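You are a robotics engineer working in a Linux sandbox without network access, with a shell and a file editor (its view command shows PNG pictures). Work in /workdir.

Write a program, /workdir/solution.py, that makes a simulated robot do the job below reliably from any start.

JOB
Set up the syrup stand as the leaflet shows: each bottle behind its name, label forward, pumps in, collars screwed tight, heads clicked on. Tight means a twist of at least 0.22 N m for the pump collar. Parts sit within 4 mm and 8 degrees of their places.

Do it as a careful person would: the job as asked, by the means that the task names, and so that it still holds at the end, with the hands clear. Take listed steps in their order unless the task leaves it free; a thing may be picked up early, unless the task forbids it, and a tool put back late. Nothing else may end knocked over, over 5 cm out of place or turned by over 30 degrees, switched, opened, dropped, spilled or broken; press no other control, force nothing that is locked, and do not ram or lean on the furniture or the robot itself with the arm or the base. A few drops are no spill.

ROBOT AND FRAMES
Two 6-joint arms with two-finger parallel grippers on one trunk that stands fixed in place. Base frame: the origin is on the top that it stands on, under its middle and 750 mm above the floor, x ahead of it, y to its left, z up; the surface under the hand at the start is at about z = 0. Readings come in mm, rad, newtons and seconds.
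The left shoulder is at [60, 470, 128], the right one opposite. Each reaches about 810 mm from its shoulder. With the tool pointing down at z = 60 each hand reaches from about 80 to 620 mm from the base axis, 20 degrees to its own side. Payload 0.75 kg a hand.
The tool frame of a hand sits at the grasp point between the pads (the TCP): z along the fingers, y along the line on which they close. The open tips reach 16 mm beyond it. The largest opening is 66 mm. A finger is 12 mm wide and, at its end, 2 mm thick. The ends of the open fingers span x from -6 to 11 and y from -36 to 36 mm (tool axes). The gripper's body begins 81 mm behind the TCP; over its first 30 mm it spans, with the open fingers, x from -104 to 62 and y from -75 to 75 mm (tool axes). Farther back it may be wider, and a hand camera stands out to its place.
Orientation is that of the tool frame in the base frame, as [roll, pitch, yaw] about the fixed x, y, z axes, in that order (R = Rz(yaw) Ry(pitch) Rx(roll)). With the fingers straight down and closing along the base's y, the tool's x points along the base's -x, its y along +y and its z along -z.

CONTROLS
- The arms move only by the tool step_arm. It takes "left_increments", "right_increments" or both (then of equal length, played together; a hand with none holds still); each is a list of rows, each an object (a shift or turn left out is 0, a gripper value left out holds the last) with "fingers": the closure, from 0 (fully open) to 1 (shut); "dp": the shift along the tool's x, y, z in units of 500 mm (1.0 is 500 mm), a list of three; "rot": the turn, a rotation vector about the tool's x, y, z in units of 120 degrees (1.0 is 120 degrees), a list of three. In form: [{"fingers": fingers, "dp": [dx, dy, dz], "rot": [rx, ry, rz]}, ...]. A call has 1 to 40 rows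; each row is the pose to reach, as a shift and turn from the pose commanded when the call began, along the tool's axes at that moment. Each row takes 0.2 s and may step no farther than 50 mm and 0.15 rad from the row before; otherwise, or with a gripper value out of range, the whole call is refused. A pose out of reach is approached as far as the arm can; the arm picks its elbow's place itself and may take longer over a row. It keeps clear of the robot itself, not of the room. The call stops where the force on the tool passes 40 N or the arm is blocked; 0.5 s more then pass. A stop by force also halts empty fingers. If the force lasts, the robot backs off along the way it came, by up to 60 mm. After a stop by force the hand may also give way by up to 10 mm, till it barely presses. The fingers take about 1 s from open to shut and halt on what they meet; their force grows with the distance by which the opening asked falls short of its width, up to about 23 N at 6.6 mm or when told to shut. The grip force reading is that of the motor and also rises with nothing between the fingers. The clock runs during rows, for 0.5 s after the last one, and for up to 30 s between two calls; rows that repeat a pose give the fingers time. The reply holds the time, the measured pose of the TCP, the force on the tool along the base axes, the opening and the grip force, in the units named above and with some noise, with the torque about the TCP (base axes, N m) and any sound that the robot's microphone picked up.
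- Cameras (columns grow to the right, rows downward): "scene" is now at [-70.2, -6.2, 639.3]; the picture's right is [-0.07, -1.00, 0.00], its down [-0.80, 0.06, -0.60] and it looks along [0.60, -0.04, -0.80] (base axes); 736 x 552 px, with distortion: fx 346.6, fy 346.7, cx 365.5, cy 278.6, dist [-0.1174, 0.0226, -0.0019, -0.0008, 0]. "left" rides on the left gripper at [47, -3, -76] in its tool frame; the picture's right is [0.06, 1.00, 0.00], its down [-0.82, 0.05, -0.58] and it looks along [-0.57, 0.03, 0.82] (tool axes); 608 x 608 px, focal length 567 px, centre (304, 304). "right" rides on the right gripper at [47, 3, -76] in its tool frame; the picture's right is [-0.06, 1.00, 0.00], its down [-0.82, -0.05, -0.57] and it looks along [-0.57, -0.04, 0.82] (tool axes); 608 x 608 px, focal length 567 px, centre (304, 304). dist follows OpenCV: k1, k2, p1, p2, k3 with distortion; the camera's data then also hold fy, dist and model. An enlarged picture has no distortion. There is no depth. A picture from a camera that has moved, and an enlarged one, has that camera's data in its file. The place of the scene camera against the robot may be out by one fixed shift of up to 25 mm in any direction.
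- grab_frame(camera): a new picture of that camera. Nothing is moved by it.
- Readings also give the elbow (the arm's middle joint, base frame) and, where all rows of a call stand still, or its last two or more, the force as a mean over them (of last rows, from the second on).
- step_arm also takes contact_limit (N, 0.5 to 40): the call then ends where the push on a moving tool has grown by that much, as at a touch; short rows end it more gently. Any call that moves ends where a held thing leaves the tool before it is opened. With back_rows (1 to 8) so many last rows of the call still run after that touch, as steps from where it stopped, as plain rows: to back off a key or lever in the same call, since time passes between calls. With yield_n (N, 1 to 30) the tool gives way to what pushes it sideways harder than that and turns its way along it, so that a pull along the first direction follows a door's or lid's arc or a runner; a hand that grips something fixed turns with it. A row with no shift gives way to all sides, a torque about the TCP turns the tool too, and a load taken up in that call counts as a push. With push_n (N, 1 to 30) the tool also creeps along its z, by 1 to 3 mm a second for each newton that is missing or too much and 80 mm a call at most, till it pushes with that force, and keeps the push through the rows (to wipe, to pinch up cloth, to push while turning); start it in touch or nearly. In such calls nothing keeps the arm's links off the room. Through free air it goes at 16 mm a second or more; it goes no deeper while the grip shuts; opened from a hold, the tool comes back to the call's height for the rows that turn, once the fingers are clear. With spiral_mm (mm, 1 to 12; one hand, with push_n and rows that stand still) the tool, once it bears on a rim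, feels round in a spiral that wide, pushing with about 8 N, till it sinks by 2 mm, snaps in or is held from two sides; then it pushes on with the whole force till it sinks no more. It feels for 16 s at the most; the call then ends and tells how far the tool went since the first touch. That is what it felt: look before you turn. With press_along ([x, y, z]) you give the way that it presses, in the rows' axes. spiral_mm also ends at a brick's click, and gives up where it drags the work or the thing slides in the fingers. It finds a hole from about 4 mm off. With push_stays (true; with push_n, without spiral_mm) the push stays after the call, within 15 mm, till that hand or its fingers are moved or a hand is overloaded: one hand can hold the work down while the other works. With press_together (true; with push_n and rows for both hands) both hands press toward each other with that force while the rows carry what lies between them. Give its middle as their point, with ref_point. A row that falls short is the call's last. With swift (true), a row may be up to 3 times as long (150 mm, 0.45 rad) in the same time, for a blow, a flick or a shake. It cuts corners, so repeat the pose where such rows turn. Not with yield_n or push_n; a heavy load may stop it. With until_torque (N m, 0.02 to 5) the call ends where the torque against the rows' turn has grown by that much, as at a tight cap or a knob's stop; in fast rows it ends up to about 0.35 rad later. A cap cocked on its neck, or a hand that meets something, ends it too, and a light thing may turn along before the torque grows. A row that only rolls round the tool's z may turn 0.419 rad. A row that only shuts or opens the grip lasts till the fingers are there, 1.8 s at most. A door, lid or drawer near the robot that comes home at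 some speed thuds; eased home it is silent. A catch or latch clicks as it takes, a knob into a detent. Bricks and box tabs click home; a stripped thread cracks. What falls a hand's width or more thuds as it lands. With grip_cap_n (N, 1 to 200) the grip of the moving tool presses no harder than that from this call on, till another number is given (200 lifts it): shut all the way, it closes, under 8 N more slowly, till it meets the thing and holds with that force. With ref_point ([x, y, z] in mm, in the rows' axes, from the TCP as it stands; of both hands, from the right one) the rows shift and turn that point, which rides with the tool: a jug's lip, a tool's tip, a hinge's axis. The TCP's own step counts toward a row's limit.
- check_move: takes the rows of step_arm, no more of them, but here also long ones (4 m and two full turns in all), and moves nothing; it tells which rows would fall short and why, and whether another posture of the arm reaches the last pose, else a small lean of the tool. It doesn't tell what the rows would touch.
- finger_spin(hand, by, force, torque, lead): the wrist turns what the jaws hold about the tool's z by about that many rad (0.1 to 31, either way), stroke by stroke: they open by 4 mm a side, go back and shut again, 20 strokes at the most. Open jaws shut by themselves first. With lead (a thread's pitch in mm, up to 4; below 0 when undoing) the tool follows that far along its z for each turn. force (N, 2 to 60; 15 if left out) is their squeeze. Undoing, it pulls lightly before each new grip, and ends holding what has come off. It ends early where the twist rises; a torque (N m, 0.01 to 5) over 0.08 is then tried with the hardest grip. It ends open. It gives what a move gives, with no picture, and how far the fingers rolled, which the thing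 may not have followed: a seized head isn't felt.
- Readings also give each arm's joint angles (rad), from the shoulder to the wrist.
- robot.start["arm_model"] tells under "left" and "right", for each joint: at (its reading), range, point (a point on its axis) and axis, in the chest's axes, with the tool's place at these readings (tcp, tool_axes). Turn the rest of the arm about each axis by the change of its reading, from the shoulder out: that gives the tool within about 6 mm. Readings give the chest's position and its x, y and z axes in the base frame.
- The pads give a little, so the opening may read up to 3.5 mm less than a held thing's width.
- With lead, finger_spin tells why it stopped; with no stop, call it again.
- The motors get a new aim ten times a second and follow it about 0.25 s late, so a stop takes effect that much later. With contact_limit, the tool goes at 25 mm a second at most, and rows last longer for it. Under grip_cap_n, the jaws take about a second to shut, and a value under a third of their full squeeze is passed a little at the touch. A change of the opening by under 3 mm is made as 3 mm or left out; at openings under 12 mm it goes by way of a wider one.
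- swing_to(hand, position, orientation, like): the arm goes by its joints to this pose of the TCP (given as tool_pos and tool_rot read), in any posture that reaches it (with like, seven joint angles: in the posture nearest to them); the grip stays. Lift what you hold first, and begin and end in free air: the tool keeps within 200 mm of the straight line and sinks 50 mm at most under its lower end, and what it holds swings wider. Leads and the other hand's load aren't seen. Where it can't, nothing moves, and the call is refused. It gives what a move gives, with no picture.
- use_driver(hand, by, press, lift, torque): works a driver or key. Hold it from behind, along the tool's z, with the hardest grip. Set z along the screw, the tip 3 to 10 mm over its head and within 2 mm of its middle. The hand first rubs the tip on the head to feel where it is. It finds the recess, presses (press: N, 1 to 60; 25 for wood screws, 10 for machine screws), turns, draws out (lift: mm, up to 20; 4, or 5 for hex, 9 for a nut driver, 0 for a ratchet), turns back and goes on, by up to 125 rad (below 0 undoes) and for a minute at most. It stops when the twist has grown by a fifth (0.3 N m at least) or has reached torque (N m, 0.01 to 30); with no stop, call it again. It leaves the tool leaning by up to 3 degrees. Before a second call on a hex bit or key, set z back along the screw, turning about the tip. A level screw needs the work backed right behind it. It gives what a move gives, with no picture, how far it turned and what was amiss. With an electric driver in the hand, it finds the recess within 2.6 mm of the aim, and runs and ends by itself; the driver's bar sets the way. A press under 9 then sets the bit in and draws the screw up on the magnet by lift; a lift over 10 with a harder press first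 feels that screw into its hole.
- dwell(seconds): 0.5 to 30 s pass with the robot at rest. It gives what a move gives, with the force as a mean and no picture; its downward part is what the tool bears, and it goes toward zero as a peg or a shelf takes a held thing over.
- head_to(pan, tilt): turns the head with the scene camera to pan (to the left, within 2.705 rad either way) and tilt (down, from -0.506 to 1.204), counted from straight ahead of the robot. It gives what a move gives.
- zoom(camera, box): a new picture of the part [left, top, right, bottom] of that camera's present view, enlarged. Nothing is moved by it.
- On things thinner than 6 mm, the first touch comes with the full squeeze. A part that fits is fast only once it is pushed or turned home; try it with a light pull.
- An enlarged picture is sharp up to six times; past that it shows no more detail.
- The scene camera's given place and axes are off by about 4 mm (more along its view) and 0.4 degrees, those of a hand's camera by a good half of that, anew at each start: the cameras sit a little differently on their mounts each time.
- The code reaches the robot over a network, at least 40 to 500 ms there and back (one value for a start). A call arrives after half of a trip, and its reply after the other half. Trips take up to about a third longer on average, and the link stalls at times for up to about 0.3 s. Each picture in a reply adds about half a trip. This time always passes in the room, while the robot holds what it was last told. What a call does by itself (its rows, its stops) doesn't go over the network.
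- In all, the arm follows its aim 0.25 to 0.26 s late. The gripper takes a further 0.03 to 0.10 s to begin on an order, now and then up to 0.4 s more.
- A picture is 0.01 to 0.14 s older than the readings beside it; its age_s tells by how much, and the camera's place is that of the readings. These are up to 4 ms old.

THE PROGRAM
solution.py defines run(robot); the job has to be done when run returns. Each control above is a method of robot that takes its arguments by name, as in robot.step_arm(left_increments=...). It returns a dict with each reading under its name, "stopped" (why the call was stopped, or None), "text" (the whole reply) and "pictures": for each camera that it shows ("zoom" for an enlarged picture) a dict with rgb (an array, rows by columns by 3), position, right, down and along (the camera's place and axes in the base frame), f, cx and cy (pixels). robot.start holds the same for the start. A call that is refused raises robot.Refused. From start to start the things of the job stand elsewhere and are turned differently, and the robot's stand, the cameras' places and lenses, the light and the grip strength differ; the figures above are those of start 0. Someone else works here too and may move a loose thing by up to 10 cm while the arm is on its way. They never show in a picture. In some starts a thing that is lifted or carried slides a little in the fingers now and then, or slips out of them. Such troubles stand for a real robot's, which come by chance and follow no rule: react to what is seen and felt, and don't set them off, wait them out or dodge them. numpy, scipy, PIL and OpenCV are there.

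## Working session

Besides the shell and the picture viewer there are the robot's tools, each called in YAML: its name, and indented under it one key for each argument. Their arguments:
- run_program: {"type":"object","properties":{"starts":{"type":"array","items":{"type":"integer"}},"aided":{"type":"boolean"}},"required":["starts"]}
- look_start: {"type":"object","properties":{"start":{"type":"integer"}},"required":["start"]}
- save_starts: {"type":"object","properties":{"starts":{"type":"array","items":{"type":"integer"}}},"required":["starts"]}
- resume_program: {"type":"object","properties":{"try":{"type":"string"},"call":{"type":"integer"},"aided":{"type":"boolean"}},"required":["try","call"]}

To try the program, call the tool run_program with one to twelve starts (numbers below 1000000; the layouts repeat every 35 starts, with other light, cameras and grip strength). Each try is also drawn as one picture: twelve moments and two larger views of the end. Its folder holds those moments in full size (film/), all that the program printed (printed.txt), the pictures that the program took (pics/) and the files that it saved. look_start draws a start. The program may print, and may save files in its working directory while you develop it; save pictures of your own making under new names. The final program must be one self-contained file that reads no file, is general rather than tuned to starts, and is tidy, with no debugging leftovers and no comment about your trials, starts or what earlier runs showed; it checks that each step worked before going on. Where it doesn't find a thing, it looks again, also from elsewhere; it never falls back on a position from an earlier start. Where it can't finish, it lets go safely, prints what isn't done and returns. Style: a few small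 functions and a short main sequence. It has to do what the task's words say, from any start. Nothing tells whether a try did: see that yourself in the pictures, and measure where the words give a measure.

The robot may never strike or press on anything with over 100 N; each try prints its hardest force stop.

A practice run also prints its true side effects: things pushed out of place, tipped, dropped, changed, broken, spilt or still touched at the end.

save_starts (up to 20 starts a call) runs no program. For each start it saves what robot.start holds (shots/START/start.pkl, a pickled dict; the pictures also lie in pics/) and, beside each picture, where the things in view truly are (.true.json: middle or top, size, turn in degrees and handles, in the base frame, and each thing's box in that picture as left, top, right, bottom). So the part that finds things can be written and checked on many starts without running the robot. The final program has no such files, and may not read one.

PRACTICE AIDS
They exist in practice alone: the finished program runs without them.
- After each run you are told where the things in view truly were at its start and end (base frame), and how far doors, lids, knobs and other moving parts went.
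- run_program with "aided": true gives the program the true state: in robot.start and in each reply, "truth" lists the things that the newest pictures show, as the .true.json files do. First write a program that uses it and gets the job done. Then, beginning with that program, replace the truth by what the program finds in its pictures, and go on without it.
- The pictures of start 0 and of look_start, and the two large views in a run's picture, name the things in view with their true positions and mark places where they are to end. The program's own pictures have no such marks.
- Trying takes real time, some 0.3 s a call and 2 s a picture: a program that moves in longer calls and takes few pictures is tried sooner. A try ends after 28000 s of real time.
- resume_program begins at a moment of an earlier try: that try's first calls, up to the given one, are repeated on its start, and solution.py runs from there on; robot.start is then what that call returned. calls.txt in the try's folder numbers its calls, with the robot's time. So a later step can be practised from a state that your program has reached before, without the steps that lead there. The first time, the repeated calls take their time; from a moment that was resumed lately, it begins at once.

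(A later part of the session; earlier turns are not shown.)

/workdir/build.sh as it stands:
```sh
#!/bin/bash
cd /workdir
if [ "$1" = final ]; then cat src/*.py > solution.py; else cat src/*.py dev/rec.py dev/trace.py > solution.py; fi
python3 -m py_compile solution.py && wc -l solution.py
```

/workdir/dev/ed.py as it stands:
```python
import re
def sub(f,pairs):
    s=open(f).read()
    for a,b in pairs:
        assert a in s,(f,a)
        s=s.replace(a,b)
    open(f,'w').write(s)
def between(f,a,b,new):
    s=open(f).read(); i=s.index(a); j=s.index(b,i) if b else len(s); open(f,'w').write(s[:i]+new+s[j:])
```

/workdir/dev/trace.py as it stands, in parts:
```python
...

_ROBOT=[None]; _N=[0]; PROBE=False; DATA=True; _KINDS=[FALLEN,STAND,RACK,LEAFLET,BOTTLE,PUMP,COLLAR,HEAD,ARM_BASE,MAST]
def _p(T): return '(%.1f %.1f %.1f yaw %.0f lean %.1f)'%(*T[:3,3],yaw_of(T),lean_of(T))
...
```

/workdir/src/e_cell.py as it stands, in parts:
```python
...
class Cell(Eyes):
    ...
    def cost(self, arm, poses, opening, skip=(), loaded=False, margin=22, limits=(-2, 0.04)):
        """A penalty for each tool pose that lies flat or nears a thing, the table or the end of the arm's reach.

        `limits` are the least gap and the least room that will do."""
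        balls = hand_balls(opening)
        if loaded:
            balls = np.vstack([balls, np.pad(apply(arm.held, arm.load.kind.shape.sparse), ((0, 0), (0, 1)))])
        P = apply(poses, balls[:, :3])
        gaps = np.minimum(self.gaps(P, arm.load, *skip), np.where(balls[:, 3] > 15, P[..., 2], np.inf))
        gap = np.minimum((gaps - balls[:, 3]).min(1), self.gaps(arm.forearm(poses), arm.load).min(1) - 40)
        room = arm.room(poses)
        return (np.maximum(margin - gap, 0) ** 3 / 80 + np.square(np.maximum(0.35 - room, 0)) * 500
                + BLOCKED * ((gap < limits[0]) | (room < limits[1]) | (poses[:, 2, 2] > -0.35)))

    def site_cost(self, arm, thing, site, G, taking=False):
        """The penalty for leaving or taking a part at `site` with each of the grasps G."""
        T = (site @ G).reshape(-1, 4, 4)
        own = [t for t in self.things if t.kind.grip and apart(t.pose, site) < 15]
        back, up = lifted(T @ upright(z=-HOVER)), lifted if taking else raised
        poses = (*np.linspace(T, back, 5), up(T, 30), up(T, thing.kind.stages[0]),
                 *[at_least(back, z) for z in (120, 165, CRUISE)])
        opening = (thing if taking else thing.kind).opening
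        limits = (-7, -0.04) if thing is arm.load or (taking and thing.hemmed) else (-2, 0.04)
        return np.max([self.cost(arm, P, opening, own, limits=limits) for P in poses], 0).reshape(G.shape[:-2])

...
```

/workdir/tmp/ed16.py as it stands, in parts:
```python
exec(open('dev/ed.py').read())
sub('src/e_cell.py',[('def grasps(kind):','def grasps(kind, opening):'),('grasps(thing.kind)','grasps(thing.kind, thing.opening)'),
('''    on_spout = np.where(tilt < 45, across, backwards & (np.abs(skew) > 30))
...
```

View /workdir/tmp/v.png

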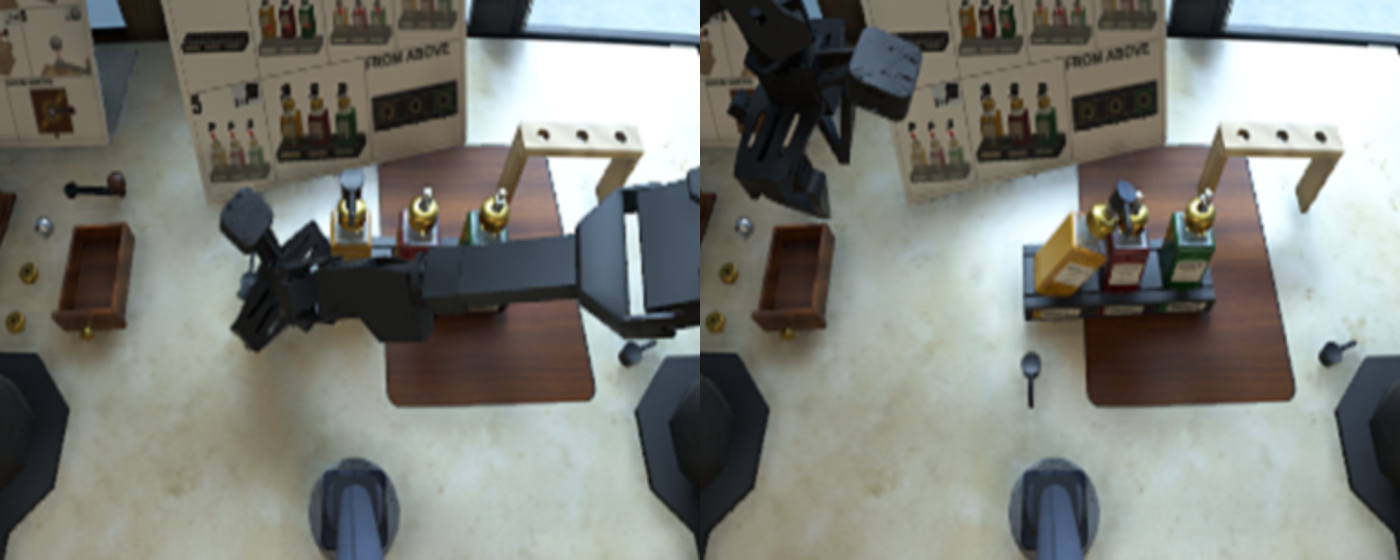

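```bash
cd /workdir && python3 - <<'EOF'
import sys; sys.path.insert(0,'dev')
from ed import *
sub('src/e_cell.py',[(".min(1) - 40)",".min(1) - 32)"),
('''        opening = (thing if taking else thing.kind).opening
        limits = (-7, -0.04) if thing is arm.load or (taking and thing.hemmed) else (-2, 0.04)
''','''        if taking:
            opening, limits = thing.opening, (-7 if thing.hemmed else -2, 0.04)
        else:  # a plan allows for the part sitting a little otherwise in the hand
            opening, limits = thing.kind.opening, (-1, -0.04) if thing is arm.load else (5, 0.04)
''')])
EOF
(python3 dev/plan_test.py $(seq 0 2 34) > tmp/pa.txt 2>&1 &) ; python3 dev/plan_test.py $(seq 1 2 34) > tmp/pb.txt 2>&1; sleep 20; cat tmp/pa.txt tmp/pb.txt | grep -c layout; grep -n "FAIL\|NOWAY\|Error" tmp/pa.txt tmp/pb.txt | cut -c1-220; head -15 tmp/pa.txt | cut -c1-220
```

```text
Still running in the background as job /tmp/bash_jobs.1000/753ff17d866e (pid 14685).
```

```bash
cd /workdir && cat /tmp/bash_jobs.1000/753ff17d866e/stdout | cut -c1-200; cat tmp/pa.txt tmp/pb.txt | grep -c layout;  cat tmp/pa.txt tmp/pb.txt | grep -o " G[-0-9]*\| ROOM[-0-9.]*" | sort | uniq -c | sort -k1nr | head -20
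```

```text
17
17
      1  G13
      1  G8
      1  ROOM0.00
      1  ROOM0.03
      1  ROOM0.05
```

```bash
cd /workdir && ps aux | grep plan_test | head -3; wc tmp/pa.txt tmp/pb.txt; head -20 tmp/pb.txt | cut -c1-200; grep -c FAIL tmp/pb.txt; uptime
```

```text
agent    14901  0.0  0.0   4320  2656 ?        S    07:59   0:00 grep plan_test
   0    0    0 tmp/pa.txt
  85 1604 7041 tmp/pb.txt
  85 1604 7041 total
layout 1 stand -80.0
   bottle R23 t20 g15 90/26 6/16 | L24 t30 g22 15/27 0/12 | L11 t10 g22 0/36 0/23 | 6s
   pump R55 t30 g8 0/31 0/20 | R44 t10 g8 0/24 7/18 | R35 t0 g8 0/20 7/15 | 7s
   collar R16 t20 g22 0/20 0/22 | R0 t0 g22 0/40 0/43 | R15 t0 g11 34/40 0/16 | 13s
   head R65 t10 g17 5/23 72/29 | R36 t20 g17 46/28 2/28 @head 150,-260; R0 t0 g22 0/61 0/21 | R52 t30 g16 skew 0/60 5/46 @head 210,-280; R1 t0 g22 0/63 0/30 | 66s
layout 3 stand -30.0
   bottle L33 t30 g22 0/24 30/15 | L17 t20 g22 10/18 0/12 | L5 t0 g22 0/45 0/41 | 5s
   pump R65 t45 g9 0/17 0/24 | R51 t20 g8 0/29 9/20 | R40 t0 g8 0/24 38/33 | 9s
   collar R24 t30 g22 0/44 0/27 | R8 t10 g22 0/23 0/21 | R68 t45 g8 0/28 9/16 | 15s
   head R6 t0 g22 0/42 0/21 @head 150,0; L13 t0 g15 27/27 55/48 | R22 t0 g22 11/35 71/33 | R19 t0 g12 105/45 26/42 | 55s
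layout 5 stand -80.0
   bottle R38 t45 g18 113/29 2/17 | L27 t30 g20 16/35 0/13 | L19 t10 g22 0/20 0/33 | 7s
   pump R55 t30 g8 0/18 0/20 | R44 t10 g8 0/24 7/18 | R35 t0 g8 0/20 18/42 | 8s
   collar R16 t20 g22 0/51 0/19 | R0 t0 g22 0/42 0/29 | R18 t0 g11 75/20 31/40 | 14s
   head R69 t10 g17 4/21 73/34 | R20 t0 g16 40/24 0/29 | R21 t20 g16 1/37 23/23 @head 150,-280; R0 t0 g22 0/59 0/19 | 35s
layout 7 stand -80.0
   bottle R19 t20 g16 24/32 5/16 | R29 t20 g13 18/17 18/21 @bottle 410,-120; R12 t10 g22 0/23 0/23 | L8 t10 g22 13/23 0/13 | 37s
   pump R55 t30 g8 0/22 0/20 | R44 t10 g8 0/24 7/18 | R35 t0 g8 0/20 19/44 | 39s
   collar R16 t20 g22 0/57 0/23 | R0 t0 g22 0/34 0/55 | R51 t20 g8 164/42 194/55 | 53s
   head R72 t10 g17 6/48 142/25 | R10 t0 g13 138/28 18/23 | R61 t20 g10 1/20 1/25 @head 150,-220; R0 t0 g22 0/61 0/18 | 89s
0
 07:59:39 up 17:29,  0 users,  load average: 2.24, 2.58, 1.95
```

```bash
cd /workdir && pkill -f plan_test; sed -i 's/PROBE=False; DATA=True/PROBE=False; DATA=False/' dev/trace.py; ./build.sh; df -h . | tail -1
```

```text
1559 solution.py
/dev/vda        252G   19G   63G  24% /
```

run_program:
  starts: [350,352,354,356,358,325,329,330,333,337,343,346]
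  aided: true

```text
start 350: the program ran to its end; ended at 1299 s after 693 calls; force stops 0; side effects: none; picture: runs/056_start350/film.png
truly, at the start (base frame, mm): vanilla syrup middle [267.0, 221.0, 66.0], turned -110.0 degrees; dip pump middle [383.0, -255.0, 82.0], turned -90.0 degrees; cherry syrup middle [363.0, 146.0, 66.0], turned -3.0 degrees; dip pump middle [383.0, -310.0, 82.0], turned -90.0 degrees; mint syrup middle [172.0, 86.0, 66.0], turned -109.0 degrees; dip pump middle [383.0, -365.0, 82.0], turned -90.0 degrees; pump collar middle [150.0, -246.0, 10.0], turned -127.0 degrees; pump head middle [63.0, -243.0, 10.0], turned -19.0 degrees; pump collar middle [245.0, -282.0, 10.0], turned -80.0 degrees; pump head middle [310.0, -262.0, 10.0], turned 27.0 degrees; pump collar middle [412.0, -139.0, 10.0], turned -57.0 degrees; pump head middle [217.0, -408.0, 10.0], turned -7.0 degrees; mill case middle [313.0, 610.0, 53.0], turned -90.0 degrees; thumb nut middle [263.0, 470.0, 9.0], turned -90.0 degrees; domed thumb nut middle [333.0, 470.0, 10.0], turned -90.0 degrees; thumb nut middle [198.0, 470.0, 9.0], turned -90.0 degrees
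truly, at the end (base frame, mm): vanilla syrup middle [263.0, 5.0, 76.0], turned -93.0 degrees; dip pump middle [263.0, -166.0, 100.0], turned -92.0 degrees; cherry syrup middle [263.0, -80.0, 76.0], turned -92.0 degrees; dip pump middle [263.0, -80.0, 100.0], turned -22.0 degrees; mint syrup middle [263.0, -165.0, 76.0], turned -92.0 degrees; dip pump middle [263.0, 4.0, 100.0], turned 50.0 degrees; pump collar middle [263.0, 5.0, 140.0], turned -30.0 degrees; pump head middle [246.0, 5.0, 176.0], turned -91.0 degrees; pump collar middle [263.0, -80.0, 140.0], turned -74.0 degrees; pump head middle [246.0, -166.0, 176.0], turned -90.0 degrees; pump collar middle [263.0, -165.0, 140.0], turned -67.0 degrees; pump head middle [246.0, -80.0, 176.0], turned -89.0 degrees; mill case middle [313.0, 610.0, 53.0], turned -90.0 degrees; thumb nut middle [263.0, 470.0, 9.0], turned -90.0 degrees; domed thumb nut middle [333.0, 470.0, 10.0], turned -90.0 degrees; thumb nut middle [198.0, 470.0, 9.0], turned -90.0 degrees

start 352: the program ran to its end; ended at 1262 s after 772 calls; force stops 0; side effects: none; picture: runs/056_start352/film.png
truly, at the start (base frame, mm): vanilla syrup middle [344.0, 223.0, 66.0], turned -69.0 degrees; dip pump middle [383.0, -255.0, 82.0], turned -90.0 degrees; cherry syrup middle [340.0, 125.0, 66.0], turned -92.0 degrees; dip pump middle [383.0, -310.0, 82.0], turned -90.0 degrees; mint syrup middle [115.0, 9.0, 66.0], turned -105.0 degrees; dip pump middle [383.0, -365.0, 82.0], turned -90.0 degrees; pump collar middle [73.0, -246.0, 10.0], turned -111.0 degrees; pump head middle [172.0, -324.0, 10.0], turned 20.0 degrees; pump collar middle [150.0, -252.0, 10.0], turned -60.0 degrees; pump head middle [248.0, -328.0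, 10.0], turned -69.0 degrees; pump collar middle [326.0, -259.0, 10.0], turned -167.0 degrees; pump head middle [314.0, -331.0, 10.0], turned 11.0 degrees; mill case middle [313.0, 610.0, 53.0], turned -90.0 degrees; thumb nut middle [263.0, 470.0, 9.0], turned -90.0 degrees; domed thumb nut middle [333.0, 470.0, 10.0], turned -90.0 degrees; thumb nut middle [198.0, 470.0, 9.0], turned -90.0 degrees
truly, at the end (base frame, mm): vanilla syrup middle [263.0, 5.0, 76.0], turned -91.0 degrees; dip pump middle [263.0, -165.0, 100.0], turned -93.0 degrees; cherry syrup middle [263.0, -80.0, 76.0], turned -92.0 degrees; dip pump middle [263.0, -81.0, 100.0], turned 39.0 degrees; mint syrup middle [263.0, -165.0, 76.0], turned -92.0 degrees; dip pump middle [263.0, 5.0, 100.0], turned 59.0 degrees; pump collar middle [263.0, 5.0, 140.0], turned 143.0 degrees; pump head middle [247.0, -81.0, 176.0], turned -90.0 degrees; pump collar middle [263.0, -80.0, 140.0], turned -69.0 degrees; pump head middle [246.0, 5.0, 176.0], turned -91.0 degrees; pump collar middle [263.0, -165.0, 140.0], turned -161.0 degrees; pump head middle [246.0, -165.0, 176.0], turned -90.0 degrees; mill case middle [313.0, 610.0, 53.0], turned -90.0 degrees; domed thumb nut middle [333.0, 470.0, 10.0], turned -90.0 degrees; thumb nut middle [263.0, 470.0, 9.0], turned -90.0 degrees; crank middle [391.0, 401.0, 19.0], turned -93.0 degrees

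start 354: the program ran to its end; ended at 1379 s after 758 calls; force stops 0; side effects: none; picture: runs/056_start354/film.png
truly, at the start (base frame, mm): vanilla syrup middle [292.0, 101.0, 66.0], turned 94.0 degrees; dip pump middle [383.0, -255.0, 82.0], turned -90.0 degrees; cherry syrup middle [390.0, 85.0, 66.0], turned -106.0 degrees; dip pump middle [383.0, -310.0, 82.0], turned -90.0 degrees; mint syrup middle [220.0, 109.0, 66.0], turned -94.0 degrees; dip pump middle [383.0, -365.0, 82.0], turned -90.0 degrees; pump collar middle [104.0, -263.0, 10.0], turned -74.0 degrees; pump head middle [183.0, -318.0, 10.0], turned -174.0 degrees; pump collar middle [379.0, -147.0, 10.0], turned -79.0 degrees; pump head middle [263.0, -385.0, 10.0], turned -19.0 degrees; pump collar middle [304.0, -253.0, 10.0], turned -82.0 degrees; pump head middle [321.0, -369.0, 10.0], turned 4.0 degrees; mill case middle [313.0, 610.0, 53.0], turned -90.0 degrees; thumb nut middle [263.0, 470.0, 9.0], turned -90.0 degrees; domed thumb nut middle [333.0, 470.0, 10.0], turned -90.0 degrees; thumb nut middle [198.0, 470.0, 9.0], turned -90.0 degrees
truly, at the end (base frame, mm): vanilla syrup middle [263.0, 5.0, 76.0], turned -92.0 degrees; dip pump middle [263.0, -165.0, 100.0], turned -92.0 degrees; cherry syrup middle [263.0, -80.0, 76.0], turned -92.0 degrees; dip pump middle [263.0, -80.0, 100.0], turned 53.0 degrees; mint syrup middle [263.0, -165.0, 76.0], turned -92.0 degrees; dip pump middle [263.0, 6.0, 100.0], turned -52.0 degrees; pump collar middle [263.0, 5.0, 140.0], turned -177.0 degrees; pump head middle [246.0, 6.0, 176.0], turned -90.0 degrees; pump collar middle [263.0, -80.0, 140.0], turned -121.0 degrees; pump head middle [247.0, -80.0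, 176.0], turned -89.0 degrees; pump collar middle [263.0, -165.0, 140.0], turned -127.0 degrees; pump head middle [247.0, -165.0, 176.0], turned -90.0 degrees; mill case middle [313.0, 610.0, 53.0], turned -90.0 degrees; domed thumb nut middle [333.0, 470.0, 10.0], turned -90.0 degrees; thumb nut middle [263.0, 470.0, 9.0], turned -90.0 degrees; thumb nut middle [198.0, 470.0, 9.0], turned -90.0 degrees
Trying again: a bottle has slipped from the fingers.

start 356: the program ran to its end; ended at 1285 s after 752 calls; force stops 0; side effects: none; picture: runs/056_start356/film.png
truly, at the start (base frame, mm): vanilla syrup middle [279.0, 238.0, 66.0], turned 68.0 degrees; dip pump middle [383.0, -205.0, 82.0], turned -90.0 degrees; cherry syrup middle [385.0, 162.0, 66.0], turned -147.0 degrees; dip pump middle [383.0, -260.0, 82.0], turned -90.0 degrees; mint syrup middle [272.0, 151.0, 66.0], turned -77.0 degrees; dip pump middle [383.0, -315.0, 82.0], turned -90.0 degrees; pump collar middle [101.0, -177.0, 10.0], turned -93.0 degrees; pump head middle [158.0, -203.0, 10.0], turned 8.0 degrees; pump collar middle [251.0, -200.0, 10.0], turned 151.0 degrees; pump head middle [237.0, -327.0, 10.0], turned -41.0 degrees; pump collar middle [409.0, -104.0, 10.0], turned -87.0 degrees; pump head middle [315.0, -327.0, 10.0], turned -24.0 degrees; crank middle [391.0, 451.0, 19.0], turned -93.0 degrees; domed thumb nut middle [333.0, 520.0, 10.0], turned -90.0 degrees; thumb nut middle [263.0, 520.0, 9.0], turned -90.0 degrees; grounds drawer middle [248.0, 409.0, 21.0], turned -86.0 degrees
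truly, at the end (base frame, mm): vanilla syrup middle [263.0, 55.0, 76.0], turned -92.0 degrees; dip pump middle [263.0, -115.0, 100.0], turned -89.0 degrees; cherry syrup middle [263.0, -30.0, 76.0], turned -92.0 degrees; dip pump middle [263.0, -30.0, 100.0], turned 18.0 degrees; mint syrup middle [263.0, -114.0, 76.0], turned -90.0 degrees; dip pump middle [264.0, 55.0, 100.0], turned -33.0 degrees; pump collar middle [263.0, 55.0, 140.0], turned -27.0 degrees; pump head middle [246.0, -31.0, 176.0], turned -89.0 degrees; pump collar middle [263.0, -30.0, 140.0], turned 98.0 degrees; pump head middle [247.0, 55.0, 176.0], turned -90.0 degrees; pump collar middle [263.0, -114.0, 140.0], turned -110.0 degrees; pump head middle [246.0, -115.0, 176.0], turned -90.0 degrees; thumb nut middle [263.0, 520.0, 9.0], turned -90.0 degrees; domed thumb nut middle [333.0, 520.0, 10.0], turned -90.0 degrees; grounds drawer middle [248.0, 409.0, 21.0], turned -86.0 degrees; crank middle [391.0, 451.0, 19.0], turned -93.0 degrees

start 358: the program ran to its end; ended at 1170 s after 733 calls; force stops 0; side effects: none; picture: runs/056_start358/film.png
truly, at the start (base frame, mm): vanilla syrup middle [287.0, 133.0, 66.0], turned -156.0 degrees; dip pump middle [383.0, -255.0, 82.0], turned -90.0 degrees; cherry syrup middle [386.0, 6.0, 66.0], turned -74.0 degrees; dip pump middle [383.0, -310.0, 82.0], turned -90.0 degrees; mint syrup middle [107.0, 108.0, 66.0], turned -65.0 degrees; dip pump middle [383.0, -365.0, 82.0], turned -90.0 degrees; pump collar middle [158.0, -203.0, 10.0], turned -118.0 degrees; pump head middle [150.0, -297.0, 10.0], turned -124.0 degrees; pump collar middle [253.0, -266.0, 10.0], turned 33.0 degrees; pump head middle [217.0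, -367.0, 10.0], turned -11.0 degrees; pump collar middle [445.0, -232.0, 10.0], turned -112.0 degrees; pump head middle [331.0, -385.0, 10.0], turned 10.0 degrees; crank middle [391.0, 401.0, 19.0], turned -93.0 degrees; domed thumb nut middle [333.0, 470.0, 10.0], turned -90.0 degrees; mill case middle [313.0, 610.0, 53.0], turned -90.0 degrees; mill leaflet middle [567.0, 610.0, 133.0], turned -90.0 degrees
truly, at the end (base frame, mm): vanilla syrup middle [263.0, 4.0, 76.0], turned -91.0 degrees; dip pump middle [263.0, -166.0, 100.0], turned -91.0 degrees; cherry syrup middle [264.0, -81.0, 76.0], turned -90.0 degrees; dip pump middle [264.0, -81.0, 100.0], turned 39.0 degrees; mint syrup middle [263.0, -166.0, 76.0], turned -91.0 degrees; dip pump middle [263.0, 4.0, 100.0], turned -92.0 degrees; pump collar middle [264.0, -81.0, 140.0], turned 173.0 degrees; pump head middle [247.0, -81.0, 176.0], turned -89.0 degrees; pump collar middle [263.0, 4.0, 140.0], turned 33.0 degrees; pump head middle [246.0, 5.0, 176.0], turned -91.0 degrees; pump collar middle [263.0, -166.0, 140.0], turned -139.0 degrees; pump head middle [247.0, -166.0, 176.0], turned -91.0 degrees; mill case middle [313.0, 610.0, 53.0], turned -90.0 degrees; thumb nut middle [263.0, 470.0, 9.0], turned -90.0 degrees; domed thumb nut middle [333.0, 470.0, 10.0], turned -90.0 degrees; thumb nut middle [198.0, 470.0, 9.0], turned -90.0 degrees

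start 325: the program ran to its end; ended at 1550 s after 764 calls; force stops 1, the hardest at 47 N; side effects: none; picture: runs/056_start325/film.png
truly, at the start (base frame, mm): vanilla syrup middle [324.0, 176.0, 66.0], turned 26.0 degrees; dip pump middle [383.0, -255.0, 82.0], turned -90.0 degrees; cherry syrup middle [389.0, 92.0, 66.0], turned -51.0 degrees; dip pump middle [383.0, -310.0, 82.0], turned -90.0 degrees; mint syrup middle [140.0, 24.0, 66.0], turned -75.0 degrees; dip pump middle [383.0, -365.0, 82.0], turned -90.0 degrees; pump collar middle [79.0, -190.0, 10.0], turned -67.0 degrees; pump head middle [176.0, -342.0, 10.0], turned -16.0 degrees; pump collar middle [148.0, -245.0, 10.0], turned -83.0 degrees; pump head middle [273.0, -273.0, 10.0], turned 21.0 degrees; pump collar middle [352.0, -138.0, 10.0], turned -89.0 degrees; pump head middle [438.0, -254.0, 10.0], turned -2.0 degrees; crank middle [391.0, 401.0, 19.0], turned -93.0 degrees; domed thumb nut middle [333.0, 470.0, 10.0], turned -90.0 degrees; mill case middle [313.0, 610.0, 53.0], turned -90.0 degrees; mill leaflet middle [567.0, 610.0, 133.0], turned -90.0 degrees
truly, at the end (base frame, mm): vanilla syrup middle [263.0, 5.0, 76.0], turned -92.0 degrees; dip pump middle [263.0, -165.0, 100.0], turned -80.0 degrees; cherry syrup middle [263.0, -80.0, 76.0], turned -92.0 degrees; dip pump middle [263.0, -80.0, 100.0], turned -146.0 degrees; mint syrup middle [263.0, -165.0, 76.0], turned -92.0 degrees; dip pump middle [263.0, 6.0, 100.0], turned -45.0 degrees; pump collar middle [263.0, 5.0, 140.0], turned 176.0 degrees; pump head middle [246.0, -165.0, 176.0], turned -90.0 degrees; pump collar middle [263.0, -80.0, 140.0], turned -156.0 degrees; pump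 head middle [247.0, 6.0, 176.0], turned -91.0 degrees; pump collar middle [263.0, -165.0, 140.0], turned -100.0 degrees; pump head middle [247.0, -80.0, 176.0], turned -90.0 degrees; domed thumb nut middle [333.0, 470.0, 10.0], turned -90.0 degrees; thumb nut middle [263.0, 470.0, 9.0], turned -90.0 degrees; mill case middle [313.0, 610.0, 53.0], turned -90.0 degrees; crank middle [391.0, 401.0, 19.0], turned -93.0 degrees
Trying again: a head is not where it should be.
Trying again: the fingers missed a head.
Trying again: a head cannot be put down the way it is held.

start 329: the program ran to its end; ended at 1155 s after 714 calls; force stops 0; side effects: none; picture: runs/056_start329/film.png
truly, at the start (base frame, mm): vanilla syrup middle [336.0, 224.0, 66.0], turned -73.0 degrees; dip pump middle [383.0, -255.0, 82.0], turned -90.0 degrees; cherry syrup middle [355.0, 47.0, 66.0], turned -68.0 degrees; dip pump middle [383.0, -310.0, 82.0], turned -90.0 degrees; mint syrup middle [184.0, 108.0, 66.0], turned -100.0 degrees; dip pump middle [383.0, -365.0, 82.0], turned -90.0 degrees; pump collar middle [183.0, -290.0, 10.0], turned -119.0 degrees; pump head middle [81.0, -280.0, 10.0], turned -22.0 degrees; pump collar middle [166.0, -214.0, 10.0], turned -93.0 degrees; pump head middle [194.0, -368.0, 10.0], turned 12.0 degrees; pump collar middle [270.0, -273.0, 10.0], turned -87.0 degrees; pump head middle [330.0, -345.0, 10.0], turned -3.0 degrees; mill case middle [313.0, 610.0, 53.0], turned -90.0 degrees; thumb nut middle [263.0, 470.0, 9.0], turned -90.0 degrees; domed thumb nut middle [333.0, 470.0, 10.0], turned -90.0 degrees; thumb nut middle [198.0, 470.0, 9.0], turned -90.0 degrees
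truly, at the end (base frame, mm): vanilla syrup middle [263.0, 5.0, 76.0], turned -92.0 degrees; dip pump middle [264.0, -165.0, 100.0], turned -91.0 degrees; cherry syrup middle [263.0, -80.0, 76.0], turned -92.0 degrees; dip pump middle [263.0, -80.0, 100.0], turned 98.0 degrees; mint syrup middle [263.0, -165.0, 76.0], turned -92.0 degrees; dip pump middle [264.0, 5.0, 100.0], turned -92.0 degrees; pump collar middle [263.0, -80.0, 140.0], turned -130.0 degrees; pump head middle [247.0, 6.0, 176.0], turned -91.0 degrees; pump collar middle [263.0, 5.0, 140.0], turned -19.0 degrees; pump head middle [246.0, -80.0, 176.0], turned -89.0 degrees; pump collar middle [263.0, -165.0, 140.0], turned -98.0 degrees; pump head middle [247.0, -165.0, 176.0], turned -90.0 degrees; domed thumb nut middle [333.0, 470.0, 10.0], turned -90.0 degrees; mill case middle [313.0, 610.0, 53.0], turned -90.0 degrees; thumb nut middle [263.0, 470.0, 9.0], turned -90.0 degrees; crank middle [391.0, 401.0, 19.0], turned -93.0 degrees

start 330: the program ran to its end; ended at 1573 s after 835 calls; force stops 0; side effects: none; picture: runs/056_start330/film.png
truly, at the start (base frame, mm): vanilla syrup middle [190.0, 266.0, 66.0], turned -110.0 degrees; dip pump middle [383.0, -205.0, 82.0], turned -90.0 degrees; cherry syrup middle [395.0, 112.0, 66.0], turned 86.0 degrees; dip pump middle [383.0, -260.0, 82.0], turned -90.0 degrees; mint syrup middle [146.0, 154.0, 66.0], turned -75.0 degrees; dip pump middle [383.0, -315.0, 82.0], turned -90.0 degrees; pump collar middle [125.0, -183.0, 10.0], turned -74.0 degrees; pump head middle [199.0, -319.0, 10.0], turned -11.0 degrees; pump collar middle [268.0, -214.0, 10.0], turned -89.0 degrees; pump head middle [340.0, -198.0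, 10.0], turned 2.0 degrees; pump collar middle [344.0, -118.0, 10.0], turned -102.0 degrees; pump head middle [299.0, -309.0, 10.0], turned -7.0 degrees; syrup stand middle [263.0, -30.0, 17.0], turned -90.0 degrees; syrup leaflet middle [537.0, -23.0, 133.0], turned -90.0 degrees
truly, at the end (base frame, mm): vanilla syrup middle [263.0, 55.0, 76.0], turned -91.0 degrees; dip pump middle [263.0, -115.0, 100.0], turned -91.0 degrees; cherry syrup middle [263.0, -30.0, 76.0], turned -92.0 degrees; dip pump middle [263.0, -30.0, 100.0], turned 67.0 degrees; mint syrup middle [263.0, -115.0, 76.0], turned -90.0 degrees; dip pump middle [264.0, 54.0, 100.0], turned -65.0 degrees; pump collar middle [263.0, -30.0, 140.0], turned -167.0 degrees; pump head middle [247.0, -30.0, 176.0], turned -90.0 degrees; pump collar middle [263.0, -115.0, 140.0], turned -99.0 degrees; pump head middle [247.0, 55.0, 176.0], turned -91.0 degrees; pump collar middle [263.0, 55.0, 140.0], turned -115.0 degrees; pump head middle [247.0, -115.0, 176.0], turned -90.0 degrees; thumb nut middle [263.0, 520.0, 9.0], turned -90.0 degrees; domed thumb nut middle [333.0, 520.0, 10.0], turned -90.0 degrees; crank middle [391.0, 451.0, 19.0], turned -93.0 degrees; grounds drawer middle [248.0, 409.0, 21.0], turned -86.0 degrees

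start 333: the program ran to its end; ended at 1426 s after 834 calls; force stops 0; side effects: none; picture: runs/056_start333/film.png
truly, at the start (base frame, mm): vanilla syrup middle [290.0, 155.0, 66.0], turned -98.0 degrees; dip pump middle [383.0, -205.0, 82.0], turned -90.0 degrees; cherry syrup middle [388.0, 113.0, 66.0], turned -69.0 degrees; dip pump middle [383.0, -260.0, 82.0], turned -90.0 degrees; mint syrup middle [85.0, 141.0, 66.0], turned -122.0 degrees; dip pump middle [383.0, -315.0, 82.0], turned -90.0 degrees; pump collar middle [120.0, -106.0, 10.0], turned -63.0 degrees; pump head middle [133.0, -238.0, 10.0], turned -6.0 degrees; pump collar middle [380.0, -124.0, 10.0], turned -59.0 degrees; pump head middle [202.0, -209.0, 10.0], turned -5.0 degrees; pump collar middle [275.0, -238.0, 10.0], turned -62.0 degrees; pump head middle [331.0, -245.0, 10.0], turned -6.0 degrees; crank middle [391.0, 451.0, 19.0], turned -93.0 degrees; domed thumb nut middle [333.0, 520.0, 10.0], turned -90.0 degrees; thumb nut middle [263.0, 520.0, 9.0], turned -90.0 degrees; grounds drawer middle [248.0, 409.0, 21.0], turned -86.0 degrees
truly, at the end (base frame, mm): vanilla syrup middle [263.0, 55.0, 76.0], turned -91.0 degrees; dip pump middle [263.0, -114.0, 100.0], turned -90.0 degrees; cherry syrup middle [263.0, -30.0, 76.0], turned -93.0 degrees; dip pump middle [263.0, -30.0, 100.0], turned 57.0 degrees; mint syrup middle [263.0, -114.0, 76.0], turned -90.0 degrees; dip pump middle [262.0, 54.0, 100.0], turned -93.0 degrees; pump collar middle [263.0, 55.0, 140.0], turned -25.0 degrees; pump head middle [247.0, -114.0, 176.0], turned -90.0 degrees; pump collar middle [263.0, -114.0, 140.0], turned -86.0 degrees; pump head middle [246.0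, -30.0, 176.0], turned -90.0 degrees; pump collar middle [263.0, -30.0, 140.0], turned -106.0 degrees; pump head middle [246.0, 54.0, 176.0], turned -90.0 degrees; domed thumb nut middle [333.0, 520.0, 10.0], turned -90.0 degrees; thumb nut middle [263.0, 520.0, 9.0], turned -90.0 degrees; crank middle [391.0, 451.0, 19.0], turned -93.0 degrees; mill case middle [313.0, 660.0, 53.0], turned -90.0 degrees
Trying again: a head does not go home.

start 337: the program ran to its end; ended at 1358 s after 759 calls; force stops 0; side effects: none; picture: runs/056_start337/film.png
truly, at the start (base frame, mm): vanilla syrup middle [343.0, 176.0, 66.0], turned -123.0 degrees; dip pump middle [383.0, -255.0, 82.0], turned -90.0 degrees; cherry syrup middle [391.0, 92.0, 66.0], turned -83.0 degrees; dip pump middle [383.0, -310.0, 82.0], turned -90.0 degrees; mint syrup middle [151.0, 129.0, 66.0], turned -73.0 degrees; dip pump middle [383.0, -365.0, 82.0], turned -90.0 degrees; pump collar middle [102.0, -218.0, 10.0], turned -121.0 degrees; pump head middle [180.0, -391.0, 10.0], turned -29.0 degrees; pump collar middle [251.0, -275.0, 10.0], turned -95.0 degrees; pump head middle [274.0, -356.0, 10.0], turned -3.0 degrees; pump collar middle [315.0, -289.0, 10.0], turned -84.0 degrees; pump head middle [338.0, -380.0, 10.0], turned -6.0 degrees; crank middle [391.0, 401.0, 19.0], turned -93.0 degrees; domed thumb nut middle [333.0, 470.0, 10.0], turned -90.0 degrees; mill case middle [313.0, 610.0, 53.0], turned -90.0 degrees; mill leaflet middle [567.0, 610.0, 133.0], turned -90.0 degrees
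truly, at the end (base frame, mm): vanilla syrup middle [263.0, 5.0, 76.0], turned -92.0 degrees; dip pump middle [264.0, -165.0, 100.0], turned -92.0 degrees; cherry syrup middle [263.0, -80.0, 76.0], turned -92.0 degrees; dip pump middle [263.0, -80.0, 100.0], turned -3.0 degrees; mint syrup middle [263.0, -165.0, 76.0], turned -92.0 degrees; dip pump middle [264.0, 5.0, 100.0], turned 28.0 degrees; pump collar middle [263.0, 5.0, 140.0], turned 147.0 degrees; pump head middle [247.0, -80.0, 176.0], turned -90.0 degrees; pump collar middle [263.0, -80.0, 140.0], turned -105.0 degrees; pump head middle [247.0, 5.0, 176.0], turned -90.0 degrees; pump collar middle [263.0, -165.0, 140.0], turned -91.0 degrees; pump head middle [247.0, -165.0, 176.0], turned -90.0 degrees; domed thumb nut middle [333.0, 470.0, 10.0], turned -90.0 degrees; mill case middle [313.0, 610.0, 53.0], turned -90.0 degrees; thumb nut middle [263.0, 470.0, 9.0], turned -90.0 degrees; crank middle [391.0, 401.0, 19.0], turned -93.0 degrees

start 343: the program ran to its end; ended at 1184 s after 728 calls; force stops 0; side effects: none; picture: runs/056_start343/film.png
truly, at the start (base frame, mm): vanilla syrup middle [335.0, 253.0, 66.0], turned -71.0 degrees; dip pump middle [383.0, -205.0, 82.0], turned -90.0 degrees; cherry syrup middle [326.0, 166.0, 66.0], turned -109.0 degrees; dip pump middle [383.0, -260.0, 82.0], turned -90.0 degrees; mint syrup middle [154.0, 172.0, 66.0], turned -60.0 degrees; dip pump middle [383.0, -315.0, 82.0], turned -90.0 degrees; pump collar middle [112.0, -189.0, 10.0], turned -84.0 degrees; pump head middle [160.0, -270.0, 10.0], turned -45.0 degrees; pump collar middle [244.0, -219.0, 10.0], turned -91.0 degrees; pump head middle [228.0, -293.0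, 10.0], turned -18.0 degrees; pump collar middle [367.0, -123.0, 10.0], turned -96.0 degrees; pump head middle [307.0, -213.0, 10.0], turned 3.0 degrees; crank middle [391.0, 451.0, 19.0], turned -93.0 degrees; domed thumb nut middle [333.0, 520.0, 10.0], turned -90.0 degrees; thumb nut middle [263.0, 520.0, 9.0], turned -90.0 degrees; grounds drawer middle [248.0, 409.0, 21.0], turned -86.0 degrees
truly, at the end (base frame, mm): vanilla syrup middle [264.0, 56.0, 76.0], turned -90.0 degrees; dip pump middle [264.0, 55.0, 100.0], turned 18.0 degrees; cherry syrup middle [263.0, -30.0, 76.0], turned -93.0 degrees; dip pump middle [263.0, -115.0, 100.0], turned -92.0 degrees; mint syrup middle [263.0, -115.0, 76.0], turned -93.0 degrees; dip pump middle [263.0, -30.0, 100.0], turned 57.0 degrees; pump collar middle [264.0, 56.0, 140.0], turned 172.0 degrees; pump head middle [246.0, -30.0, 176.0], turned -91.0 degrees; pump collar middle [263.0, -30.0, 140.0], turned -95.0 degrees; pump head middle [247.0, -115.0, 176.0], turned -89.0 degrees; pump collar middle [263.0, -115.0, 140.0], turned -147.0 degrees; pump head middle [247.0, 55.0, 176.0], turned -91.0 degrees; crank middle [391.0, 451.0, 19.0], turned -93.0 degrees; domed thumb nut middle [333.0, 520.0, 10.0], turned -90.0 degrees; thumb nut middle [263.0, 520.0, 9.0], turned -90.0 degrees; grounds drawer middle [248.0, 409.0, 21.0], turned -86.0 degrees

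start 346: the program ran to its end; ended at 1264 s after 727 calls; force stops 0; side effects: none; picture: runs/056_start346/film.png
truly, at the start (base frame, mm): vanilla syrup middle [255.0, 223.0, 66.0], turned -48.0 degrees; dip pump middle [383.0, -255.0, 82.0], turned -90.0 degrees; cherry syrup middle [300.0, 137.0, 66.0], turned -75.0 degrees; dip pump middle [383.0, -310.0, 82.0], turned -90.0 degrees; mint syrup middle [207.0, 121.0, 66.0], turned -98.0 degrees; dip pump middle [383.0, -365.0, 82.0], turned -90.0 degrees; pump collar middle [140.0, -282.0, 10.0], turned -89.0 degrees; pump head middle [192.0, -341.0, 10.0], turned -12.0 degrees; pump collar middle [160.0, -166.0, 10.0], turned -120.0 degrees; pump head middle [334.0, -261.0, 10.0], turned 173.0 degrees; pump collar middle [190.0, -259.0, 10.0], turned -88.0 degrees; pump head middle [246.0, -407.0, 10.0], turned -4.0 degrees; crank middle [391.0, 401.0, 19.0], turned -93.0 degrees; domed thumb nut middle [333.0, 470.0, 10.0], turned -90.0 degrees; mill case middle [313.0, 610.0, 53.0], turned -90.0 degrees; mill leaflet middle [567.0, 610.0, 133.0], turned -90.0 degrees
truly, at the end (base frame, mm): vanilla syrup middle [263.0, 5.0, 76.0], turned -92.0 degrees; dip pump middle [263.0, -165.0, 100.0], turned -94.0 degrees; cherry syrup middle [264.0, -79.0, 76.0], turned -91.0 degrees; dip pump middle [263.0, -80.0, 100.0], turned 100.0 degrees; mint syrup middle [263.0, -165.0, 76.0], turned -92.0 degrees; dip pump middle [263.0, 4.0, 100.0], turned 47.0 degrees; pump collar middle [264.0, -79.0, 140.0], turned -98.0 degrees; pump head middle [246.0, 5.0, 176.0], turned -91.0 degrees; pump collar middle [263.0, 5.0, 140.0], turned -38.0 degrees; pump head middle [247.0, -165.0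, 176.0], turned -89.0 degrees; pump collar middle [263.0, -165.0, 140.0], turned -116.0 degrees; pump head middle [247.0, -80.0, 176.0], turned -91.0 degrees; mill case middle [313.0, 610.0, 53.0], turned -90.0 degrees; domed thumb nut middle [333.0, 470.0, 10.0], turned -90.0 degrees; thumb nut middle [263.0, 470.0, 9.0], turned -90.0 degrees; thumb nut middle [198.0, 470.0, 9.0], turned -90.0 degrees
```

```bash
cd /workdir; cp -r src old/src_056; n=$(grep -n "head on" runs/056_start325/log.txt | head -1 | cut -d: -f1); tail -n +$n runs/056_start325/log.txt | grep -v "track S\|settle\|gauge" | cut -c1-190 | sed -n '1,200p' | awk '/head clicked/{exit} {print}' | head -110
```

```text
== #535 t1048 head on 85
   #536 t1054 travel right (310.5 -417.5 215.0 yaw 10 tilt 0)
#537 t1054 FOUND head []
   #538 t1060 travel right (226.6 -378.6 215.0 yaw 25 tilt 15)
#539 t1060 FOUND head [('(442.9 -223.3 -0.3 yaw -96 lean 0.0)', 0.79, 0)]
   #539 t1060 PICK head (271.3 -244.3 -0.2 yaw -70 lean 0.0) cost 86
   #541 t1075 travel right (278.4 -250.3 65.1 yaw 140 tilt 10)
    #542 t1075 sight H o180_head (271.6 -244.7 -0.0 yaw -68 lean 0.0) moved [ 0.3 -0.4  0.2] [ 0. -0.  2.] sup 0.92 ERR [ 0.5 -0.2 -0. ] yaw 1 TILT 0
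     #546 t1082 creep 3  off [0.3 0.1 0.5] z/F 17.7/4 9.6/4 0.5/4 lat 4.2 1.4 0.3
    #547 t1082 sight H o181_head (271.5 -244.5 0.1 yaw -68 lean 0.0) moved [-0.1  0.2  0.1] [ 0.  -0.   0.2] sup 0.78 ERR [ 0.5 -0.   0.1] yaw 1 TILT 0
   #551 t1088 PICKED head right open 23.4 grip pt [1.  0.6 8.3]
   #552 t1098 travel right (269.8 18.1 231.9 yaw 29 tilt 10)
    #554 t1098 take_aim H o187_collar (266.7 18.2 131.7 yaw -90 lean 0.0) moved [-0.3 -0.3  0.2] [ 0. -0.  0.] sup 0.98 ERR [-0.4 -0.   1.2] yaw 0 TILT 0
     #566 t1116 creep 8  off [-0.5 -1.1  6.1] z/F 13.8/1 12.6/1 11.2/2 8.3/4 8.1/4 6.8/8 6.0/9 6.1/-3 lat 0.7 0.8 0.5 0.5 1.2
    #571 t1123 sight H o192_head (267.4 19.0 172.7 yaw 179 lean 1.1) moved [0.6 0.8 1.5] [-1.1 -0.1 -0.7] sup 0.86 ERR [-0.3 -0.2 -0.3] yaw 0 TILT 1
    #571 t1123 sight H o193_head (267.1 18.9 173.1 yaw 179 lean 1.4) moved [0.4 0.8 1.9] [-1.4 -0.4 -0.6] sup 0.86 ERR [-0.5 -0.3  0.2] yaw 0 TILT 1
== #571 t1123 head on 0
   #571 t1123 PICK head (184.5 -313.0 -0.4 yaw -108 lean 0.0) cost 1
   #573 t1132 travel right (184.5 -313.0 65.1 yaw 82 tilt 0)
    #574 t1132 sight H o194_head (181.6 -301.1 0.1 yaw 174 lean 0.0) moved [-2.9 11.9  0.5] [  0.    0.  -77.7] sup 0.35 ERR [ 58.  -39.7   0.1] yaw -73 TILT 0
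    #576 t1135 sight H o195_head (181.7 -300.4 0.6 yaw -108 lean 0.0) moved [-2.8 12.6  1. ] [ 0. -0. -0.] sup 0.32 ERR [ 69.5 -56.3   0.6] yaw 5 TILT 0
!! #576 t1135 Trying again: a head is not where it should be.
#583 t1147 FOUND head [('(113.6 -243.5 0.0 yaw -114 lean 0.0)', 0.84, 0)]
== #583 t1147 head on -85
   #583 t1147 PICK head (113.6 -243.5 0.0 yaw -114 lean 0.0) cost 0
   #585 t1170 travel right (113.6 -243.5 65.5 yaw 66 tilt 0)
    #586 t1170 sight H o197_head (113.7 -244.4 -0.0 yaw -113 lean 0.0) moved [ 0.1 -0.9 -0. ] [ 0.  -0.   1.3] sup 0.90 ERR [ 0.1  0.2 -0. ] yaw 0 TILT 0
     #590 t1177 creep 3  off [ 0.3  0.2 -0.1] z/F 18.5/4 9.6/4 -0.1/4 lat 0.2 0.6 0.4
    #591 t1177 sight H o198_head (113.7 -244.8 0.2 yaw -113 lean 0.0) moved [-0.  -0.4  0.2] [ 0.  -0.  -0.1] sup 0.82 ERR [ 0.1 -0.2  0.2] yaw -0 TILT 0
   #597 t1186 PICKED head right open 23.9 grip pt [ 3.6  0.7 10. ]
   #598 t1193 travel right (279.6 -154.2 233.6 yaw 0 tilt 1)
    #600 t1193 take_aim H o204_collar (267.2 -151.8 132.2 yaw -0 lean 0.0) moved [-0.4  0.6  0.7] [-0.  0. -0.] sup 0.90 ERR [ 0.1 -0.   1.7] yaw 0 TILT 0
     #611 t1210 creep 8  off [-0.4 -0.1  4. ] z/F 15.9/2 14.3/3 11.4/4 9.5/3 7.9/5 6.8/7 4.2/11 4.0/0 lat 0.2 0.1 0.2 0.2 0.4
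    #616 t1218 sight H o209_head (266.9 -151.9 171.9 yaw 180 lean 1.1) moved [-0.4 -0.1  0.1] [-0.  -1.1 -0. ] sup 0.90 ERR [ 0.4 -0.1  0.2] yaw -0 TILT 1
    #616 t1218 sight H o210_head (266.8 -151.9 172.0 yaw 180 lean 1.3) moved [-0.5 -0.1  0.2] [-0.  -1.3 -0. ] sup 0.93 ERR [ 0.3 -0.1  0.3] yaw -0 TILT 1
== #616 t1218 head on 0
   halfway 224.42 (270.0 -260.0 0.0 yaw 90 lean 0.0)
   #616 t1218 PICK head (442.9 -223.3 -0.3 yaw -96 lean 0.0) cost 250
   #618 t1243 travel right (448.4 -215.8 65.1 yaw -126 tilt 10)
    #619 t1243 sight H o211_head (442.8 -223.2 0.2 yaw -91 lean 0.0) moved [-0.1  0.1  0.4] [0.  0.  4.8] sup 0.79 ERR [0.2 1.1 0.2] yaw 1 TILT 0
     #624 t1252 creep 4  off [-1.2  5.6  4. ] z/F 18.8/5 11.1/5 3.3/15 4.0/3 lat 6.0 5.7 5.8 5.7
    #625 t1252 sight H o212_head (442.7 -223.0 0.1 yaw -91 lean 0.0) moved [-0.1  0.2 -0.1] [0.  0.  0.1] sup 0.71 ERR [0.1 1.3 0.1] yaw 1 TILT 0
!! #629 t1259 Trying again: the fingers missed a head.
      [630 step_arm t=1261] right hand out of reach, approached as far as the arm can: row 1 (row 1: the arm can't take that pose from this posture; short by 0.0 mm and 0.052 rad)  
      [632 step_arm t=1264] stopped in row 3 (right hand): the force on the tool passed its limit at 47 N (the readings are from after the stop)  
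== #636 t1275 head on 0
   halfway 223.1 (210.0 -260.0 0.0 yaw -90 lean 0.0)
   #636 t1275 PICK head (442.7 -223.0 0.1 yaw -91 lean 0.0) cost 217
   #639 t1302 travel right (461.7 -257.8 52.2 yaw 119 tilt 45)
    #640 t1302 sight H o214_head (424.9 -225.7 -0.0 yaw -74 lean 0.0) moved [-17.7  -2.7  -0.1] [-0.  -0.  17.7] sup 0.82 ERR [ 0.4 -0.7 -0. ] yaw 1 TILT 0
   #642 t1314 travel right (452.5 -263.0 45.0 yaw 126 tilt 55)
    #643 t1314 sight H o215_head (424.6 -225.4 -0.6 yaw -74 lean 0.0) moved [-0.3  0.3 -0.6] [-0.  -0.  -0.1] sup 0.75 ERR [ 0.1 -0.4 -0.6] yaw 1 TILT 0
     #647 t1322 creep 3  off [0.3 0.8 2.4] z/F 10.7/-2 7.4/3 2.4/3 lat 15.3 7.5 0.9
    #648 t1322 sight H o216_head (425.1 -225.6 -0.5 yaw -70 lean 0.0) moved [ 0.5 -0.2  0.1] [0.  0.  3.6] sup 0.71 ERR [ 1.6 -0.3 -0.5] yaw 5 TILT 0
   #653 t1330 PICKED head right open 23.0 grip pt [-1.   0.6 11.8]
   halfway 10252.11 (210.0 -280.0 0.0 yaw -90 lean 0.0)
!! #653 t1330 Trying again: a head cannot be put down the way it is held.
   halfway 49.26 (230.0 -300.0 0.0 yaw -90 lean 0.0)
   #654 t1352 travel right (233.3 -309.7 58.5 yaw 104 tilt 55)
     #666 t1367 creep 8  off [2.  0.3 5.1] z/F 13.3/3 11.7/2 9.7/2 8.0/2 4.6/1 3.5/7 3.3/17 5.1/-7 lat 0.6 0.5 0.8 0.8 2.0
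== #675 t1386 head on 0
   #675 t1386 PICK head (230.0 -300.0 0.0 yaw -90 lean 0.0) cost 2
   #677 t1398 travel right (230.0 -300.0 65.5 yaw 110 tilt 0)
    #678 t1398 sight H o226_head (233.0 -297.0 0.3 yaw -96 lean 0.0) moved [3.  3.  0.3] [ 0.  -0.  -5.5] sup 0.95 ERR [0.3 0.4 0.3] yaw 0 TILT 0
     #682 t1404 creep 3  off [0.4 0.7 0.2] z/F 17.5/4 8.1/3 0.2/4 lat 1.4 1.2 0.8
    #683 t1404 sight H o227_head (233.2 -297.2 0.2 yaw -95 lean 0.0) moved [ 0.2 -0.3 -0.1] [ 0.  -0.   0.1] sup 0.85 ERR [0.5 0.1 0.2] yaw 1 TILT 0
   #689 t1413 PICKED head right open 23.9 grip pt [1.3 0.8 9.7]
   #690 t1421 travel right (279.9 -64.2 233.2 yaw 19 tilt 1)
    #692 t1421 take_aim H o233_collar (267.3 -67.2 131.4 yaw -0 lean 0.0) moved [-0.2  0.1 -0.1] [ 0.  0. -0.] sup 0.97 ERR [ 0.1 -0.4  0.9] yaw 0 TILT 0
     #702 t1436 creep 7  off [-0.3  0.5  5.9] z/F 15.3/2 12.5/1 10.8/2 9.2/3 7.3/4 6.1/12 5.9/3 lat 0.2 0.2 0.5 0.8 0.6
    #707 t1443 sight H o238_head (267.5 -66.6 171.6 yaw 179 lean 0.5) moved [0.2 0.6 0.7] [ 0.1 -0.5 -0.5] sup 0.91 ERR [-0.1  0.4 -0.2] yaw 0 TILT 1
    #707 t1443 sight H o239_head (267.3 -66.6 172.1 yaw 180 lean 0.8) moved [-0.   0.6  1.2] [-0.  -0.8 -0.4] sup 0.92 ERR [-0.2  0.3  0.4] yaw 1 TILT 1
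```

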